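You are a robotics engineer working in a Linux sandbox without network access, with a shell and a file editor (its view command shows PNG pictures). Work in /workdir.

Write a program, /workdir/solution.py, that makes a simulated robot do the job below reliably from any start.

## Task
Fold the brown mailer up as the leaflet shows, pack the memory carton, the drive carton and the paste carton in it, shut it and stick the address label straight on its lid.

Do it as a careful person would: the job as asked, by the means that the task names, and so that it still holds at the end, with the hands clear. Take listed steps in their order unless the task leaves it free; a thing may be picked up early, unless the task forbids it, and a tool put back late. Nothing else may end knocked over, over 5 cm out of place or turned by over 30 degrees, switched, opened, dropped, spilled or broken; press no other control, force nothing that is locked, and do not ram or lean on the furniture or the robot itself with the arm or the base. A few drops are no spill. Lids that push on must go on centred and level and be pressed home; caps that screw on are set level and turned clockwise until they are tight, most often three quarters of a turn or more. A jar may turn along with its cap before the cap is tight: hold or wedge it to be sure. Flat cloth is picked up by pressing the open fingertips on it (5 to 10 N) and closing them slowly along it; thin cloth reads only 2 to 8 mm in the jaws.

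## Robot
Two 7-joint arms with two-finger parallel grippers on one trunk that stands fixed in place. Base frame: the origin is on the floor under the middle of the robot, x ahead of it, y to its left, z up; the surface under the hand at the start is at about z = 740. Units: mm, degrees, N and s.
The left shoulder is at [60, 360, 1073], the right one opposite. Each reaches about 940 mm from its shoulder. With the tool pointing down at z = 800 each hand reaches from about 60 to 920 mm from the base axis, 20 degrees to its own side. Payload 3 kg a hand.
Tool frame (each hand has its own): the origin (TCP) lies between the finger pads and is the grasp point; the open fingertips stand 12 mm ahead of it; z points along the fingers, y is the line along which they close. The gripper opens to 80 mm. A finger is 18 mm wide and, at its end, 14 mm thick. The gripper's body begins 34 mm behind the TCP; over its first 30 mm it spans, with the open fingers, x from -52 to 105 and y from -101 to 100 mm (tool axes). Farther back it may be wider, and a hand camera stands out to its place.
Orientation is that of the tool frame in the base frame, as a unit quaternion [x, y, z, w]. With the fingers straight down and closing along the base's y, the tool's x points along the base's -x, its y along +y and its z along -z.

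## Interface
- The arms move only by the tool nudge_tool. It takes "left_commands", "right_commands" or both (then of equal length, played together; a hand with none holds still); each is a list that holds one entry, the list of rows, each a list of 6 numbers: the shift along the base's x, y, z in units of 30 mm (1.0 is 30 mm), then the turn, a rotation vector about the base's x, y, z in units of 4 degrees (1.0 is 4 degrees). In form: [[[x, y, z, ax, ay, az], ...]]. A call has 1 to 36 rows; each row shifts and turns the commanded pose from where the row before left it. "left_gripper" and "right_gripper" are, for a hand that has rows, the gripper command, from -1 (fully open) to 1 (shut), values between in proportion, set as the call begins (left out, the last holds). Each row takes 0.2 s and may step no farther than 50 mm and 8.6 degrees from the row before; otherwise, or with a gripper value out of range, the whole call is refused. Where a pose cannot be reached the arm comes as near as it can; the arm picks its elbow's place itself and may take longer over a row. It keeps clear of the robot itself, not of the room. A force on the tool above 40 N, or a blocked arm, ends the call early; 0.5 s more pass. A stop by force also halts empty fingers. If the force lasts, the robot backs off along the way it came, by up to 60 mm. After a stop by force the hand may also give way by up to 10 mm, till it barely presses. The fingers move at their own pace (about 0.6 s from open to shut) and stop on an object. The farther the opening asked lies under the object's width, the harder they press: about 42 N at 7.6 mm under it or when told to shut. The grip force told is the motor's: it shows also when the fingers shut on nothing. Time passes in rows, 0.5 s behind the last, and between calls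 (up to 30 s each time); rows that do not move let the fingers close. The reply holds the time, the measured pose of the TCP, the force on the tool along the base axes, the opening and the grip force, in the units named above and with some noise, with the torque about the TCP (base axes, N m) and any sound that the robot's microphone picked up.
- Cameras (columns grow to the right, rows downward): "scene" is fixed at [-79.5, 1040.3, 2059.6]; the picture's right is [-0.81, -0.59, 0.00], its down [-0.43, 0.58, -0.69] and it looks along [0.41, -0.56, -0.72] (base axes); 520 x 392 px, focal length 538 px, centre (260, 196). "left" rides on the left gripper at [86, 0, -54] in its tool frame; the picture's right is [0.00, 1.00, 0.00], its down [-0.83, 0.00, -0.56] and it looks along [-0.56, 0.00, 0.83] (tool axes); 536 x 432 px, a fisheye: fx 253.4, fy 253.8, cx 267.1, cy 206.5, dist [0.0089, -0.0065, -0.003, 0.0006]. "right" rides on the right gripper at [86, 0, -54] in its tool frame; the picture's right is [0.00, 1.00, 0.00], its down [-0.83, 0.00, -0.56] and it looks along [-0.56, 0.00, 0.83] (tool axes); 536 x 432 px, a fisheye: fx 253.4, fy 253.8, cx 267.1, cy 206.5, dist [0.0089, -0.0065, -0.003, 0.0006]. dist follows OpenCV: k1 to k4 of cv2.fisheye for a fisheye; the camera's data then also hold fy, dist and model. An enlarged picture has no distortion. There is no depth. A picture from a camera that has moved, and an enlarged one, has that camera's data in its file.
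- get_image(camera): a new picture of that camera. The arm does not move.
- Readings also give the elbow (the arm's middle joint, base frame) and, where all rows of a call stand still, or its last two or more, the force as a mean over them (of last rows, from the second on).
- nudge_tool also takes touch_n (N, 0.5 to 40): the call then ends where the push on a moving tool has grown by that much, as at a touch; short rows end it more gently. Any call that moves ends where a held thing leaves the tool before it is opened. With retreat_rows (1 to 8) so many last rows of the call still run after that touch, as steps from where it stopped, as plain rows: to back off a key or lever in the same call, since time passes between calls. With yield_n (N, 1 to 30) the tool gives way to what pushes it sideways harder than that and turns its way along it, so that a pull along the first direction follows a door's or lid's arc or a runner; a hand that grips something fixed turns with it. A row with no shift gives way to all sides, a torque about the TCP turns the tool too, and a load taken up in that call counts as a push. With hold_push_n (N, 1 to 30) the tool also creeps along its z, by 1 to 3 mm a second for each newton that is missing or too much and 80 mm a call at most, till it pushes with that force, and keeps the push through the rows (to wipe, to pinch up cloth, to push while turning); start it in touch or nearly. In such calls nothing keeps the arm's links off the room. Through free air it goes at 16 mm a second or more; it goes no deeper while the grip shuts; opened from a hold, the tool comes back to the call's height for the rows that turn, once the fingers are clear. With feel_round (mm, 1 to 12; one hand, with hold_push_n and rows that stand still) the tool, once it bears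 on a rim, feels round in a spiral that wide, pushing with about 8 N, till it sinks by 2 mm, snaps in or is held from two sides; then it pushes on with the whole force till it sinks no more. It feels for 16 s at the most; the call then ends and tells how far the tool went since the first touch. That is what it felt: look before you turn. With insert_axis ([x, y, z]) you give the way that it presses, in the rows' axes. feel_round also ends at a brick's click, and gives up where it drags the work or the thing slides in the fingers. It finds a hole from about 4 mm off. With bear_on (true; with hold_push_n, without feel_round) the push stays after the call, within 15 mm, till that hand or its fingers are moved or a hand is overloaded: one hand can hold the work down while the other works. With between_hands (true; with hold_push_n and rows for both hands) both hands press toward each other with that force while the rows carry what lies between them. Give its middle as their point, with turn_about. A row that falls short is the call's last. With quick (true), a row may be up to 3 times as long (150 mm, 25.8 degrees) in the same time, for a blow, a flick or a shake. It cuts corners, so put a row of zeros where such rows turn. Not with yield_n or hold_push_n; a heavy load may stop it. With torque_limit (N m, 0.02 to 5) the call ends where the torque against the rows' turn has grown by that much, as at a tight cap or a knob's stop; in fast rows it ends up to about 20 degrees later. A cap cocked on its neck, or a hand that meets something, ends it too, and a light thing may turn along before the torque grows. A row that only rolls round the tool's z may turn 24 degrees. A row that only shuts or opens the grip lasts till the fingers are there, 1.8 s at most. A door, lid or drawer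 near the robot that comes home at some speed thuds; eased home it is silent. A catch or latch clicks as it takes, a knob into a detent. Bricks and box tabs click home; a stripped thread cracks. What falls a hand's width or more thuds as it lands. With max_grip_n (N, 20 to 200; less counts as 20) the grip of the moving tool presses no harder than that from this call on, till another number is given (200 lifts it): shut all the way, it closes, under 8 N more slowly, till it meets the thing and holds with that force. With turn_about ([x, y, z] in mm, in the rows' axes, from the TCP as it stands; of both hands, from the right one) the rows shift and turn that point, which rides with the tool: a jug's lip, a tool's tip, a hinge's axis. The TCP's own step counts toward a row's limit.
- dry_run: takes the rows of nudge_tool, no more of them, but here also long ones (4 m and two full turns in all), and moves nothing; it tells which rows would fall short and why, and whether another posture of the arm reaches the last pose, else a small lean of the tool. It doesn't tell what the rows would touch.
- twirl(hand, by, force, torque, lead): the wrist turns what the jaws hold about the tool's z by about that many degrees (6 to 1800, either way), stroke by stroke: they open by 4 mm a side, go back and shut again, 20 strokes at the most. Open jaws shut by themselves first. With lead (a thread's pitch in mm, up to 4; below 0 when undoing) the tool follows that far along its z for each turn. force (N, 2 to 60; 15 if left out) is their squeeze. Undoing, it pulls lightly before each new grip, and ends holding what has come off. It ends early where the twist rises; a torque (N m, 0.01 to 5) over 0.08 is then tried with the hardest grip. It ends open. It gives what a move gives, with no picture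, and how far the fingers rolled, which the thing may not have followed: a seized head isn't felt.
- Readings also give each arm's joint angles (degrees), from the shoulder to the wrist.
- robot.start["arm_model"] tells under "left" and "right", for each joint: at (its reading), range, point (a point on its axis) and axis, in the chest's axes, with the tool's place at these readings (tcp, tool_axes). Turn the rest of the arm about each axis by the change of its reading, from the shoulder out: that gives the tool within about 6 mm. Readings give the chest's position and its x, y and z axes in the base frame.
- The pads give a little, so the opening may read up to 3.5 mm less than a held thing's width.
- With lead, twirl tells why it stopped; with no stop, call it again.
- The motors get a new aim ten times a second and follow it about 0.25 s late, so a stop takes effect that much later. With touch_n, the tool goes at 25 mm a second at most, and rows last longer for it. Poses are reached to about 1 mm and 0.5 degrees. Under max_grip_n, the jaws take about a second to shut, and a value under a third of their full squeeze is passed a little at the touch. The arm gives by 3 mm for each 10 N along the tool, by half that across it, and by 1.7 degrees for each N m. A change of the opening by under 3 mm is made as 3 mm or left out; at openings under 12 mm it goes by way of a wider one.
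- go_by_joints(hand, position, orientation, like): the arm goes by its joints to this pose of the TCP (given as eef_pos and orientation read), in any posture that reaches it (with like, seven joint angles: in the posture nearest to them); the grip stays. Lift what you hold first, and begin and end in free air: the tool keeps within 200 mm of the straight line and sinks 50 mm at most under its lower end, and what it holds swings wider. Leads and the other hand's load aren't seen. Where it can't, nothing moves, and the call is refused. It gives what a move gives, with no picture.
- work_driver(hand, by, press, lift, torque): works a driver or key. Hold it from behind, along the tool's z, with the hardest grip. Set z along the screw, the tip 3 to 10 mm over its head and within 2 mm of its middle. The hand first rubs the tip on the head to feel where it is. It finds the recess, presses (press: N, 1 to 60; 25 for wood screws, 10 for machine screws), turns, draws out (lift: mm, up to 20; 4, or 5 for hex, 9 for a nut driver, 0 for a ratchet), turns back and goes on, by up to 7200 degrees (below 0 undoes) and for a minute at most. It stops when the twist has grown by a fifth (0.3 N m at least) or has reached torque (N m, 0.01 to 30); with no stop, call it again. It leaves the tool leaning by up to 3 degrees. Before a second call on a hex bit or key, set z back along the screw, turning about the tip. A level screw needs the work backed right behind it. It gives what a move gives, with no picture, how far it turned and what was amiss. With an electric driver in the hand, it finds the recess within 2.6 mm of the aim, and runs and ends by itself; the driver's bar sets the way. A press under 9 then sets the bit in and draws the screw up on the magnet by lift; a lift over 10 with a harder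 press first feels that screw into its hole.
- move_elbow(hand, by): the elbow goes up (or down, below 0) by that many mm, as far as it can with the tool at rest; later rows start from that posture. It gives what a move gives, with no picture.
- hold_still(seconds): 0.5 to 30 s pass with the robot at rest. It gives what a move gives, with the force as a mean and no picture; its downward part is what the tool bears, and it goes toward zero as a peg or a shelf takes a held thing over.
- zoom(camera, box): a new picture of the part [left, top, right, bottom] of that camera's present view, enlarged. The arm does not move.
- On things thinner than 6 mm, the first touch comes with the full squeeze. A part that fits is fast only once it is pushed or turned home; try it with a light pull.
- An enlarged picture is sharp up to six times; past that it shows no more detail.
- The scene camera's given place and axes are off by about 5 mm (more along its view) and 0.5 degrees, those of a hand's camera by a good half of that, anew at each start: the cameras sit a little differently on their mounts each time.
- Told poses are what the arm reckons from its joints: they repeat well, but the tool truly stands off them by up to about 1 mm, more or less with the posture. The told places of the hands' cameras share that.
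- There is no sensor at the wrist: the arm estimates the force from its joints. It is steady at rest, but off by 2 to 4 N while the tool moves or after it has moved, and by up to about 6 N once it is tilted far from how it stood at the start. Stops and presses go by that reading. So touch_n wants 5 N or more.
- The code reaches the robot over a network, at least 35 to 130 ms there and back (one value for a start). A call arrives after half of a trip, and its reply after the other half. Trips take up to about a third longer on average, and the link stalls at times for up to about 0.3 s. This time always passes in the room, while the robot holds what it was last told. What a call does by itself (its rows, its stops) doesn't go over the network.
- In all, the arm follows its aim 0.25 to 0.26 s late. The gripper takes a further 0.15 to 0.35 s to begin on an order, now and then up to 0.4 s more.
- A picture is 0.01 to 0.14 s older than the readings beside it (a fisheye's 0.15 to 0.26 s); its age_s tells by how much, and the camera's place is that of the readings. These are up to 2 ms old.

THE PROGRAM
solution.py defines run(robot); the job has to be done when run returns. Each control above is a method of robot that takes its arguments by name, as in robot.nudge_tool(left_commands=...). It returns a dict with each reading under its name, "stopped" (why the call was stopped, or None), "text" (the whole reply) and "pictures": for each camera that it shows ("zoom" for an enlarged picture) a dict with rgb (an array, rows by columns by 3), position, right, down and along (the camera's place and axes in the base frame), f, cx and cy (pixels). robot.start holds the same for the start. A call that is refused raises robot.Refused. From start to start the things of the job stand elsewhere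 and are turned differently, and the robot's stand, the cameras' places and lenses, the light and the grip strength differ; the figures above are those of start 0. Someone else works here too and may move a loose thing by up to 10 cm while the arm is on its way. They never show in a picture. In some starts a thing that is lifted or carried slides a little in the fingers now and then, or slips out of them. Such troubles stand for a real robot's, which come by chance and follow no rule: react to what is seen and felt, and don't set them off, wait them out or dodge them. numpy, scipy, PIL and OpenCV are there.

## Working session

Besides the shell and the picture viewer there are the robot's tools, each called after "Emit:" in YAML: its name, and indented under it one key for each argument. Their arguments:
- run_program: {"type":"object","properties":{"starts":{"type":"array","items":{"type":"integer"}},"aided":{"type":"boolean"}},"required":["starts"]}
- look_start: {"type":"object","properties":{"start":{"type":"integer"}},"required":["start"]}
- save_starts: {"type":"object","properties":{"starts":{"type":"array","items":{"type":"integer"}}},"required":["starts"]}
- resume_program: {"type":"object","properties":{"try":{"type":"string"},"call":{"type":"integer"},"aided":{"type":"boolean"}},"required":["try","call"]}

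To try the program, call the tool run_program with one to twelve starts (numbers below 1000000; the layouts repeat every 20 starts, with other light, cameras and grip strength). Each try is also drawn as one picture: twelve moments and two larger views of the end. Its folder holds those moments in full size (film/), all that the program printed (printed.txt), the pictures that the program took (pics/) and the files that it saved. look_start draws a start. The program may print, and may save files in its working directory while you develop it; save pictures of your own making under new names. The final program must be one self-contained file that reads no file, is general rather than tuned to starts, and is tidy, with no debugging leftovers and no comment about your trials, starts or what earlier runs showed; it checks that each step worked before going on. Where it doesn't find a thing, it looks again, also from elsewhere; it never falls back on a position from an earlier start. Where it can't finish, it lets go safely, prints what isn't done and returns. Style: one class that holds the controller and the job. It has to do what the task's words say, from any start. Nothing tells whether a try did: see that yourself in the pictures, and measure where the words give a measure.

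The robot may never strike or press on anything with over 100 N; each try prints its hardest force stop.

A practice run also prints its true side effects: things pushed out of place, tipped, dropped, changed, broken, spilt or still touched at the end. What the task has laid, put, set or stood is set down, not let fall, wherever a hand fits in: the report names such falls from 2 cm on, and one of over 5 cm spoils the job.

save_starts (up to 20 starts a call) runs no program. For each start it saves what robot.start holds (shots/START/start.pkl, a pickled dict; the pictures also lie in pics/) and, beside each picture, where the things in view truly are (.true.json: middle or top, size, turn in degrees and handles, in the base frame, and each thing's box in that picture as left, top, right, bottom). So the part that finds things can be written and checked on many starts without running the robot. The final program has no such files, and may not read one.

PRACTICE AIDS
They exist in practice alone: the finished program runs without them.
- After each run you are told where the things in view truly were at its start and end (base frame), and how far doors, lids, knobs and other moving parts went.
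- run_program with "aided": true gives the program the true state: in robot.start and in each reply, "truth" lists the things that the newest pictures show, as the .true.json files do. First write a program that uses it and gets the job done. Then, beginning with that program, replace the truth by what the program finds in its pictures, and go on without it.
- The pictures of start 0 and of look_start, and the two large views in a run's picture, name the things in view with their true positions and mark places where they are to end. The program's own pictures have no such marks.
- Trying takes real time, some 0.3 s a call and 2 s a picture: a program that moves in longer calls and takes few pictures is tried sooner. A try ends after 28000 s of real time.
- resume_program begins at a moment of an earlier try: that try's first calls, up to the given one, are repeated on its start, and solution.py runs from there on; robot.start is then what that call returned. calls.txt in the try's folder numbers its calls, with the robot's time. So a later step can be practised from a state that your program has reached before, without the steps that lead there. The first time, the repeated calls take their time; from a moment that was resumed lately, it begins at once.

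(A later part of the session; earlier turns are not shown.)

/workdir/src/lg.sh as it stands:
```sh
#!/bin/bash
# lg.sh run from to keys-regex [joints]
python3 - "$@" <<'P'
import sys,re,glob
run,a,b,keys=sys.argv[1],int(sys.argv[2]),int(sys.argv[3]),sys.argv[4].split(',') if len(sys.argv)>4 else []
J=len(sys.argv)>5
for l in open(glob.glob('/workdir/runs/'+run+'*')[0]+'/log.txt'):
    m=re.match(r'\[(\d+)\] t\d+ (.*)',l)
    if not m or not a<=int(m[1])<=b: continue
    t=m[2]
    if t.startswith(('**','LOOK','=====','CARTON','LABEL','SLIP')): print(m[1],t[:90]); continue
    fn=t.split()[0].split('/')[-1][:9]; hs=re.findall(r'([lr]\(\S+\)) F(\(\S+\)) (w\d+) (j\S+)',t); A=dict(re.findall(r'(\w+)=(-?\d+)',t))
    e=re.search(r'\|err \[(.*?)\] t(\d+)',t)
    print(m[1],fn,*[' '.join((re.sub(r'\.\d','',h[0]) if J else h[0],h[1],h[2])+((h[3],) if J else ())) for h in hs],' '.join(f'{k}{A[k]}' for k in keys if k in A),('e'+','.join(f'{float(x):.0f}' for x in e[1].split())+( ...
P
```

```bash
cd /workdir; src/lg.sh 094_start174 517 620 L,TF,e | grep -v 'rest\|swing\|let_go' | head -70
```

```text
517 tuck_in r(-23.4,-13.8,110.3) (-0,1,5) w0 L70 TF52 e10,4,5 
519 tuck_in r(17.3,-14.2,155.0) (-2,-1,2) w0 L42 TF52 e10,4,5 
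520 release l(-34.9,99.8,104.7) (-3,-1,1) w0 L35 TF52 e8,3,5 
520 ** FAIL shut the lid test
529 hop l(-25.1,254.3,230.2) (1,-2,0) w26 L35 TF52 e8,3,5 
530 hop r(-24.9,-255.5,229.9) (-2,-3,4) w26 L35 TF52 e8,3,5 
534 LOOK ('left', 'right') [0.87, 0.94] moved 16.5 err [-0.2 -0.7 -0.2] lid 36/35 tuck 60/52
539 hop l(20.0,229.6,170.2) (-2,-0,3) w80 L35 TF52 e-0,-1,-0 
541 LOOK ('left',) [0.92, 0.95] moved 1.3 err [ 1.1 -0.6 -0.2] lid 38/35 tuck 49/52
542 pin_box l(-35.9,139.1,104.9) (-0,-1,2) w0 L35 TF52 e1,-1,-0 
543 pin l(-36.0,99.7,89.5) (-2,-0,2) w0 L36 TF52 e1,0,-0 
544 pin l(-35.6,98.6,84.7) (-7,1,27) w0 L36 TF52 e1,0,-0 
545 bear l(-35.7,98.8,84.8) (-0,-1,23) w0 L36 TF52 e1,0,-0 
546 crease_tu r(-73.0,-147.4,159.7) (0,1,3) w40 L36 TF52 e1,0,-0 
547 crease_tu r(-55.4,-79.4,158.2) (2,0,2) w40 L36 TF52 e1,0,-0 
548 grip r(-55.4,-79.6,158.8) (0,-0,5) w3 L37 TF50 e1,0,-0 
549 crease_tu r(69.5,-79.5,211.6) (-1,-3,7) w3 L-16 TF48 e0,-1,-0 
551 crease_tu r(23.5,-79.5,207.8) (2,-1,2) w3 TF49 e0,-1,-0 
552 push r(12.9,-79.5,180.4) (1,1,12) w3 TF88 e0,-1,-0 
553 grip r(12.9,-79.5,180.4) (1,1,12) w3 TF88 e0,-1,-0 
554 crease_tu r(19.5,-79.6,205.4) (1,2,-1) w3 TF53 e1,0,-0 
555 grip r(19.3,-79.5,205.6) (2,-0,1) w29 TF53 e1,0,-0 
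556 crease_tu r(-4.2,-186.2,222.6) (0,0,3) w29 TF53 e1,0,-0 
559 hop r(52.9,-14.8,282.7) (-1,-6,3) w63 TF53 e1,0,-0 
560 hop r(52.4,-14.1,212.3) (-1,-1,2) w63 TF53 e1,0,-0 
561 tuck_in r(39.6,-14.0,148.9) (-4,-2,7) w64 L8 TF107 e1,0,-0 
562 release l(-35.5,98.5,104.9) (-3,-1,0) w0 L8 TF108 e1,0,-0 
563 tuck_in l(20.7,228.7,171.0) (-3,-2,2) w79 L10 TF106 e-2,0,-0 
565 LOOK ('left',) [0.93, 0.94] moved 2.2 err [-0.2  0.   0.1] lid 11/10 tuck 103/106
566 tuck_in r(42.1,-14.5,148.4) (-4,-3,6) w64 L9 TF107 e-1,1,-1 t1 
567 tuck_in r(-1.0,-13.7,125.8) (-2,-2,4) w64 L43 TF101 e-7,0,-1 
568 tuck_in r(1.6,-14.2,123.9) (-4,-2,7) w55 L43 TF115 e-6,0,-1 
569 tuck_in r(-13.7,-14.1,99.4) (-3,-2,4) w56 L64 TF112 e-9,0,0 
570 tuck_in r(-18.5,-13.8,95.9) (-1,0,8) w60 L69 TF104 e-8,0,0 
571 tuck_in r(-28.3,-13.9,93.4) (1,-2,5) w80 L71 TF104 e-3,0,0 
572 tuck_in r(-30.6,-13.9,85.1) (-1,-0,3) w80 L86 TF94 e-3,0,0 
573 tuck_in r(-30.8,-14.1,234.2) (-3,-0,4) w80 L86 TF94 e-3,0,0 
574 hop l(-24.3,254.0,180.7) (1,-2,-1) w79 L86 TF94 e-3,0,0 
576 LOOK ('left',) [0.99, 0.99] moved 3.3 err [-0.6 -1.4 -0.1] lid 80/86
577 hop r(-31.1,-0.4,129.6) (-2,-2,2) w0 L86 TF94 e-1,-1,-0 
578 shut_lid r(-31.3,0.2,87.7) (-1,-0,1) w0 L86 TF93 e-1,-1,-0 
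579 push r(-30.8,0.3,79.4) (-5,-6,19) w0 L92 TF88 e-1,-1,-0 
580 shut_lid r(-31.4,-0.3,159.8) (-3,-2,1) w0 L92 TF88 e-1,-1,-0 
581 hop l(-24.1,254.9,180.1) (0,-1,-2) w79 L92 TF88 e-1,-1,-0 
582 hop r(-25.1,-256.9,181.2) (-1,-2,0) w0 L92 e-1,-1,-0 
586 LOOK ('left', 'right') [0.96, 0.96] moved 2.3 err [-0.7  0.6  0.1] lid 92/92
586 ===== stick the label on
586 END L92 e-1,1,0 
```

```bash
cd /workdir && ls && ls src && wc -l src/*.py && cat src/build.sh && cat src/notes.sh src/lg.sh src/res.sh
```

```text
__pycache__
dev
final.py
pics
runs
shots
solution.py
src
start0
a_head.py
all.py
b_see.py
build.sh
c_plan.py
d_job.py
hh.py
kin.py
lg.sh
mock.py
notes.sh
overlay.py
replay.py
res.sh
search.py
t1.py
t2.py
t3.py
t4.py
t5.py
t6.py
t7.py
t8.py
walls.py
worlds.pkl
worlds.py
x1.py
   330 src/a_head.py
    13 src/all.py
   322 src/b_see.py
   107 src/c_plan.py
   884 src/d_job.py
    11 src/hh.py
   143 src/kin.py
    44 src/mock.py
   165 src/overlay.py
    12 src/replay.py
    43 src/search.py
    23 src/t1.py
    15 src/t2.py
    17 src/t3.py
     9 src/t4.py
    21 src/t5.py
    22 src/t6.py
    28 src/t7.py
    16 src/t8.py
    15 src/walls.py
    19 src/worlds.py
    19 src/x1.py
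  2278 total
#!/bin/bash
# build.sh            -> final program in /workdir/final.py
# build.sh dev 'code' -> solution.py with the logging overlay
cd /workdir/src; cat a_head.py b_see.py c_plan.py d_job.py > ../final.py
if [ "$1" = dev ]; then (cat ../final.py overlay.py; echo "$2") > ../solution.py; fi
python -m pyflakes ../final.py 2>/dev/null; wc -l ../final.py
#!/bin/bash
for d in /workdir/runs/$1*; do echo "== $(basename $d) $(grep -o 'PLAN.*' $d/log.txt | head -1 | cut -c6-50)"; grep -E '\*\*|Gave up|is folded' $d/log.txt | sed 's/\] t[0-9]* \*\*/]/' | cut -c1-${2:-80} | head -${3:-7}; done
#!/bin/bash
# lg.sh run from to keys-regex [joints]
python3 - "$@" <<'P'
import sys,re,glob
run,a,b,keys=sys.argv[1],int(sys.argv[2]),int(sys.argv[3]),sys.argv[4].split(',') if len(sys.argv)>4 else []
J=len(sys.argv)>5
for l in open(glob.glob('/workdir/runs/'+run+'*')[0]+'/log.txt'):
    m=re.match(r'\[(\d+)\] t\d+ (.*)',l)
    if not m or not a<=int(m[1])<=b: continue
    t=m[2]
    if t.startswith(('**','LOOK','=====','CARTON','LABEL','SLIP')): print(m[1],t[:90]); continue
    fn=t.split()[0].split('/')[-1][:9]; hs=re.findall(r'([lr]\(\S+\)) F(\(\S+\)) (w\d+) (j\S+)',t); A=dict(re.findall(r'(\w+)=(-?\d+)',t))
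    e=re.search(r'\|err \[(.*?)\] t(\d+)',t)
    print(m[1],fn,*[' '.join((re.sub(r'\.\d','',h[0]) if J else h[0],h[1],h[2])+((h[3],) if J else ())) for h in hs],' '.join(f'{k}{A[k]}' for k in keys if k in A),('e'+','.join(f'{float(x):.0f}' for x in e[1].split())+(' t'+e[2] if e[2]!='0' else '')) if e and 'e' in keys else '','CLICK'*t.count('click'))
P
#!/bin/bash
# res.sh run n 'first step' ['extra code']
cd /workdir; code=$(python3 - "$@" <<'P'
import sys,glob,base64
d=glob.glob('/workdir/runs/'+sys.argv[1]+'*')[0]
b=base64.b64encode(open(f'{d}/state{int(sys.argv[2]):03d}.pkl','rb').read()).decode()
print(f"import base64\nDev.state=pickle.loads(base64.b64decode('{b}'))\nDev.first={sys.argv[3]!r}\nDev.override=True")
print(sys.argv[4] if len(sys.argv)>4 else '')
P
); src/build.sh dev "$code"
```

```bash
cd /workdir && cat src/a_head.py
```

```text
"""Folds the mailer, packs the three cartons, shuts the lid and sticks the address label on it.

Lengths are in mm and angles in degrees. A pose is (position, rotation matrix) in the base frame,
and a place is (x, y, heading) on the table. The mailer's frame has its origin on the table under
the middle of its floor, u toward the lid and v to the left. A side is 1 for left and -1 for right.
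"""
import itertools
import re

import cv2
import numpy as np
from scipy import ndimage
from scipy.spatial.transform import Rotation

LEFT, RIGHT = 'left', 'right'
HAND = {1: LEFT, -1: RIGHT}
SIDE = {LEFT: 1, RIGHT: -1}
X, Y, Z = np.eye(3)
TABLE = 740.0
TIP = 12.0
HALF = 1.35


def vec(*values):
    return np.array(values, float)


def unit(vector):
    return vector / np.linalg.norm(vector)


def turn(axis, degrees):
    return Rotation.from_rotvec(np.radians(degrees) * axis).as_matrix()


def polar(degrees, along=1.0, across=0.0):
    c, s = np.cos(np.radians(degrees)), np.sin(np.radians(degrees))
    return vec(along * c - across * s, along * s + across * c)


def bearing(vector):
    return np.degrees(np.arctan2(vector[1], vector[0]))


def rising(degrees):
    """The direction that rises from +u by an angle."""
    return turn(-Y, degrees) @ X


def frame(z, x):
    z = unit(z)
    x = unit(x - z * (x @ z))
    return np.column_stack([x, np.cross(z, x), z])


def downward(camera, lean=0):
    """Fingers down and the camera toward a bearing; the hand leans toward its camera."""
    return turn(Z, camera) @ turn(Y, lean) @ frame(-Z, X)


def shifted(pose, shift):
    return pose[0] + shift, pose[1]


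def ramp(values, low, high):
    return np.clip((values - low) / (high - low), 0, 1)


def lack(gap, wanted):
    return np.maximum(wanted - gap, 0) / 5


def wrap(degrees):
    return (degrees + 180) % 360 - 180


def oblong(u0, u1, v0, v1):
    return [(u0, v0), (u1, v0), (u1, v1), (u0, v1)]


def mirrored(corners, su, sv):
    return [(su * u, sv * v) for u, v in corners]


EAR = [(59, 95.2), (59, 145), (65, 148), (107, 148), (121, 124), (123.3, 95.2)]
WING = [(128, 87), (130, 100), (138, 115), (153, 132), (174, 147), (208, 147), (228, 87)]
TUCK = [(234, 83), (278, 83), (291, 76), (296.5, 63)]
FRONT = [(-56.5, 95.2), (-125.3, 95.2), (-125.3, 12), (-116, 5)]
# name: parent, a point of the crease, the crease's axis, outline on the flat blank
PANELS = {
    'floor': (None, None, None, oblong(-56.5, 56.5, -98, 98)),
    'front': ('floor', (-56.5, 0), Y, FRONT + mirrored(FRONT, 1, -1)[::-1]),
    'back': ('floor', (56.5, 0), -Y, oblong(56.5, 124.5, -95.2, 95.2)),
    'lid': ('back', (124.5, 0), -Y, oblong(124.5, 234, -87, 87)),
    'tuck': ('lid', (234, 0), -Y, TUCK + mirrored(TUCK, 1, -1)[::-1]),
}
for _side, _name in HAND.items():
    PANELS.update({f'{_name} {part}': (parent, (0, _side * crease), _side * X, mirrored(corners, 1, _side))
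                   for part, parent, crease, corners in (
                       ('front ear', 'front', 95.2, mirrored(EAR, -1, 1)),
                       ('back ear', 'back', 95.2, EAR),
                       ('wing', 'lid', 87, WING),
                       ('outer', 'floor', 98, oblong(-58.5, 58.5, 98, 166.3)),
                       ('top', f'{_name} outer', 166.3, oblong(-54.5, 54.5, 166.3, 173.1)),
                       ('inner', f'{_name} top', 173.1, [(-54, 173.1), (54, 173.1), (51, 240.5), (-51, 240.5)]))})
# How a flat flap on the left is lifted by its edge: the point of its crease, the bearing and distance of the
# edge from there, the bearing of the camera, the hand's lean, and how far it moves aside after the first lift.
FLAPS = {
    'front': ((-56.5, 22), 180, 69, 90, 10, 58),
    'back ear': ((86, 95.2), 90, 53.3, 90, 8, 0),
    'wing': ((191, 87), 90, 60, 90, 8, 0),
    'inner': ((0, 169.7), 90, 70.8, 180, 0, 0),
}
LOOSE = {'back': 2, 'lid': 5, 'tuck': 5, 'left wing': 6, 'right wing': 6}
LID_HINGE = vec(56.5, 0, 69.35)
LID_LENGTH = 109.5
LID_HOLD = 91.5, -1
# name: size, its v in the box, and the roll that keeps the outer finger off the wall
CARTONS = {'memory': ((85, 46, 16), 43, 6), 'drive': ((98, 40, 16), -46, -6), 'paste': ((90, 28, 17), -3, 0)}
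LABEL_HEIGHT = 75.0
LABEL_V = -18.0
LABEL_PITCH = 50
# Postures of a resting arm: the camera's bearing and the lean of the left hand, and the joint angles. With the
# elbow out for work from above and up for work from the side, the arms keep clear of each other and of their stops.
FROM_ABOVE = 90, 0, [-85, 74, 110, 127, -65, 95, -44]
FROM_SIDE = 90, 50, [20, -2, -36, 129, 48, 77, -128]
CAMERA_UP = -90, -50, [20, -2, -36, 129, 48, 77, 52]
HIGH_ELBOW = 90, 0, [-11, -10, 11, 133, 2, 57, -92]

CELL = 5.0
GRID = np.stack(np.meshgrid(np.arange(100, 1100, CELL), np.arange(-650, 750, CELL), [TABLE], indexing='ij'), axis=-1)[:, :, 0]
SHOULDER = {LEFT: vec(60, 360), RIGHT: vec(60, -360)}
WRIST = 207
NEAR, REACH = 358, 775
WORK_PLACE = vec(485, 40, 0)
BOX_PLACE = vec(505, 10, 5)
# In the mailer's frame: the blank, where the hands' bodies and the fingers come down to the height of the
# feeder and of a carton, and where the box and its upright lid keep a hand from a carton.
BLANK = [panel[3] for panel in PANELS.values()]
HANDS = [oblong(-200, 190, -200, 198), oblong(-200, 104, -275, 272), oblong(-110, 56, -310, 310), oblong(-42, 36, -362, 362)]
FINGERS = [oblong(70, 102, -176, 0), oblong(175, 207, -175, 0), oblong(-14, 14, -278, 0)]
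SHUTTING = [oblong(-100, 115, -245, 245), oblong(-60, 225, -150, 100)]
WRISTS = (-20, 285, 345, 1), (-88, 105, 340, 0.2)
BESIDE_BOX = [oblong(-20, 130, -258, 0), oblong(-130, 0, -210, 0)]


class MailerJob:
    def __init__(self, robot):
        self.robot = robot
        self.reading = dict(robot.start)
        self.aim = {hand: self.pose(hand) for hand in SIDE}
        self.mounts = {hand: np.zeros(6) for hand in SIDE}
        self.rims = {name: self.outline([(*corner, HALF) for corner in panel[3]]) for name, panel in PANELS.items()}
        self.postures = dict.fromkeys(SIDE)
        self.clicks = 0
        self.place = None
        self.folds = dict.fromkeys(PANELS, 0.0)
        self.holder = self.held_by = self.anchor = None
        self.cartons = {}
        self.carried = self.packing = None
        self.label = None
        self.near_edge = self.right_edge = self.back = None
        self.work_place = None

    # ---- Controller ----

    def call(self, control, **arguments):
        try:
            reply = getattr(self.robot, control)(**arguments)
        except self.robot.Refused as refusal:
            raise RuntimeError(f'{control} was refused: {refusal}') from None
        self.reading.update(reply)
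        self.clicks += reply['text'].partition('heard:')[2].partition('\n')[0].count('click')
        return reply

    def pose(self, hand):
        return vec(*self.reading[hand + '_eef_pos']), Rotation.from_quat(self.reading[hand + '_orientation']).as_matrix()

    def opening(self, hand):
        return self.reading[hand + '_grip_width']

    def force(self, hand):
        return vec(*self.reading[hand + '_contact_force'])

    @staticmethod
    def rows(poses, step, spin):
        """Rows that lead through the poses, none longer than the step or turning more than the spin."""
        rows = []
        for (start, before), (end, after) in zip(poses, poses[1:]):
            shift, twist = end - start, Rotation.from_matrix(after @ before.T).as_rotvec(degrees=True)
            count = max(1, int(np.ceil(max(np.linalg.norm(shift) / step, np.linalg.norm(twist) / spin) - 1e-6)))
            rows += [np.r_[shift / 30 / count, twist / 4 / count].tolist()] * count
        return rows

    def rows_played(self):
        """After a stop that only tells of card leaving the jaws, how many rows had been played; else 0."""
        stop = self.reading['stopped'] or ''
        return int(re.search(r'row (\d+)', stop)[1]) if 'held thing left' in stop and not self.carried else 0

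    def play(self, paths, step=25, spin=6, grips=None, **options):
        """Takes each hand through its poses. Gives what ended that early, or None."""
        rows = {hand: self.rows([self.aim[hand], *poses], step, spin) for hand, poses in paths.items()}
        count = max(len(entry) for entry in rows.values())
        options.update({hand + '_gripper': float(1 - opening / 40) for hand, opening in (grips or {}).items() if opening is not None})
        for first in range(0, count, 36):
            for hand, entry in rows.items():
                options[hand + '_commands'] = [(entry + [[0.0] * 6] * count)[first:min(first + 36, count)]]
            reply = self.call('nudge_tool', **options)
            if reply['stopped']:
                break
        if self.rows_played():
            paths = {hand: [pose for index, pose in enumerate(poses, 1) if index == len(poses)
                            or len(self.rows([self.aim[hand], *poses[:index]], step, spin)) >= first + self.rows_played()]
                     for hand, poses in paths.items()}
            self.aim = {hand: self.pose(hand) for hand in SIDE}
            return self.play(paths, step, spin, **options)
        trouble = reply['stopped']
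        if trouble:
            self.aim = {hand: self.pose(hand) for hand in SIDE}
            return trouble
        for hand, poses in paths.items():
            position, rotation = self.pose(hand)
            off = np.linalg.norm(position - poses[-1][0])
            skew = np.degrees(Rotation.from_matrix(rotation @ poses[-1][1].T).magnitude())
            astray = np.linalg.norm(self.force(hand)) < 5 and (off > 2.5 or skew > 2)
            short = 'short by' in reply['text']
            self.aim[hand] = (position, rotation) if short or astray else poses[-1]
            if short and (off > 8 or skew > 6):
                trouble = f'the {hand} arm falls short'
        return trouble

    def move(self, hand, poses, step=25, spin=6, grip=None, **options):
        trouble = self.play({hand: poses}, step, spin, {hand: grip}, **options)
        if trouble:
            raise RuntimeError(trouble)

    def shift(self, hand, shift, step=35):
        self.move(hand, [shifted(self.aim[hand], shift)], step)

    def grip(self, hand, opening, rows=2, **options):
        self.move(hand, [self.aim[hand]] * rows, grip=opening, **options)

    def wait(self, seconds):
        self.call('hold_still', seconds=seconds)

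    def winding(self, hand, pose):
        """The way to a pose that turns the camera round the side on which the wrist has room."""
        start, middle = self.aim[hand], 95 * SIDE[hand]
        change = wrap(bearing(pose[1][:, 0]) - middle) - wrap(bearing(start[1][:, 0]) - middle)
        return [((start[0] + pose[0]) / 2, turn(Z, change / 2) @ start[1]), pose] if abs(change) > 150 else [pose]

    def hop(self, hand, pose, height=100, grip=None, step=25):
        """Goes up, across with the fingertips at that height or more, and down to a pose."""
        def lifted(low):
            return shifted(low, Z * max(TABLE + TIP + height - low[0][2], 0))

        if self.aim[hand][0][2] < TABLE + TIP + height - 1:
            self.move(hand, [lifted(self.aim[hand])], 45)
        self.move(hand, self.winding(hand, lifted(pose)), 48, 8.5, grip)
        if pose[0][2] < TABLE + TIP + height - 1:
            self.move(hand, [pose], step)

    def push(self, hand, axis, force, poses):
        """Goes through the poses, one a row, keeping up a push along the axis. Gives the push at the end."""
        self.call('nudge_tool', **{hand + '_commands': [self.rows(poses, 50, 8.6)]}, hold_push_n=force, insert_axis=axis.tolist())
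        if self.rows_played():
            return self.push(hand, axis, force, poses[self.rows_played() - 1:])
        pushing = -self.force(hand) @ axis
        self.aim[hand] = self.pose(hand)[0] + axis * max(pushing, 0) * 0.35, poses[-1][1]
        return pushing

    def press_down(self, hand, force, rows=8):
        return self.push(hand, -Z, force, [self.aim[hand]] * rows)

    def swing(self, hand, pose, like):
        """Goes to a pose by the joints, into the posture nearest to the given angles."""
        order = dict(hand=hand, position=pose[0].tolist(), orientation=Rotation.from_matrix(pose[1]).as_quat().tolist(), like=like)
        try:
            reply = self.call('go_by_joints', **order)
        except RuntimeError:
            self.play({hand: self.winding(hand, pose)}, 48, 8.5)
            reply = self.call('go_by_joints', **order)
        self.aim[hand] = self.pose(hand)
        if reply['stopped']:
            raise RuntimeError(reply['stopped'])

    def chain(self, hand, angles):
        """For rows of joint angles: the tool's position and rotation, and each joint's axis and a point on it."""
        model = self.robot.start['arm_model'][hand]
        rotation, shift, axes, points = np.tile(np.eye(3), (len(angles), 1, 1)), vec(*self.reading['chest position']), [], []
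        for axis, point, change in zip(model['axis'], model['point'], (angles - model['at']).T):
            axes.append(rotation @ axis)
            points.append(rotation @ point + shift)
            rotation = rotation @ turn(unit(vec(*axis)), change[:, None])
            shift = points[-1] - rotation @ point
        return rotation @ model['tcp'] + shift, rotation @ np.transpose(model['tool_axes']), np.stack(axes, 1), np.stack(points, 1)

    def posture_for(self, hand, poses):
        """Joint angles at the first pose from which the arm follows the others far from its stops, with its elbow high."""
        low, high = np.transpose(self.robot.start['arm_model'][hand]['range'])
        angles, first, merit = np.random.default_rng(0).uniform(low + 15, high - 15, (300, 7)), None, 25
        for pose in poses:
            before = angles
            for _ in range(70 if first is None else 8):
                position, rotation, axes, points = self.chain(hand, angles)
                error = np.hstack([(pose[0] - position) / 300, Rotation.from_matrix(pose[1] @ rotation.transpose(0, 2, 1)).as_rotvec()])
                off = np.linalg.norm(error, axis=1, keepdims=True)
                slopes = np.concatenate([np.cross(axes, position[:, None] - points) / 300, axes], axis=2)
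                change = slopes @ np.linalg.solve(slopes.transpose(0, 2, 1) @ slopes + 1e-3 * np.eye(6), error[..., None])
                angles = np.clip(angles + np.degrees(change[..., 0]) / np.maximum(off / 0.3, 1), low, high)
            if first is None:
                first = before = angles
            merit = np.min([np.broadcast_to(merit, len(angles)), np.minimum(angles - low, high - angles).min(1), 25 - 3000 * off[:, 0],
                            50 - abs(angles - before).max(1), (points[:, 3, 2] - 1000) / 5, (SIDE[hand] * points[:, 3, 1] - 30) / 4], axis=0)
        return first[np.argmax(merit - 0.01 * abs(first - self.reading[hand + '_joint angles']).sum(1))].tolist()

    def rest(self, hand, posture=FROM_ABOVE):
        """Takes a hand high up on its own side, and its arm into a known posture."""
        camera, lean, angles = posture
        pose = vec(540, SIDE[hand] * 360, 1050), downward(SIDE[hand] * camera, lean)
        above = shifted(self.aim[hand], Z * max(1020 - self.aim[hand][0][2], 0))
        self.play({hand: [above, ((above[0] + 2 * pose[0]) / 3, above[1])]}, 48)
        self.swing(hand, pose, angles)
        self.postures[hand] = posture

    def picture(self, hand):
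        """A view from a hand's camera, taken once the arm has settled."""
        self.wait(0.5)
        return self.develop(hand, self.call('get_image', camera=hand)['pictures'][hand])
```

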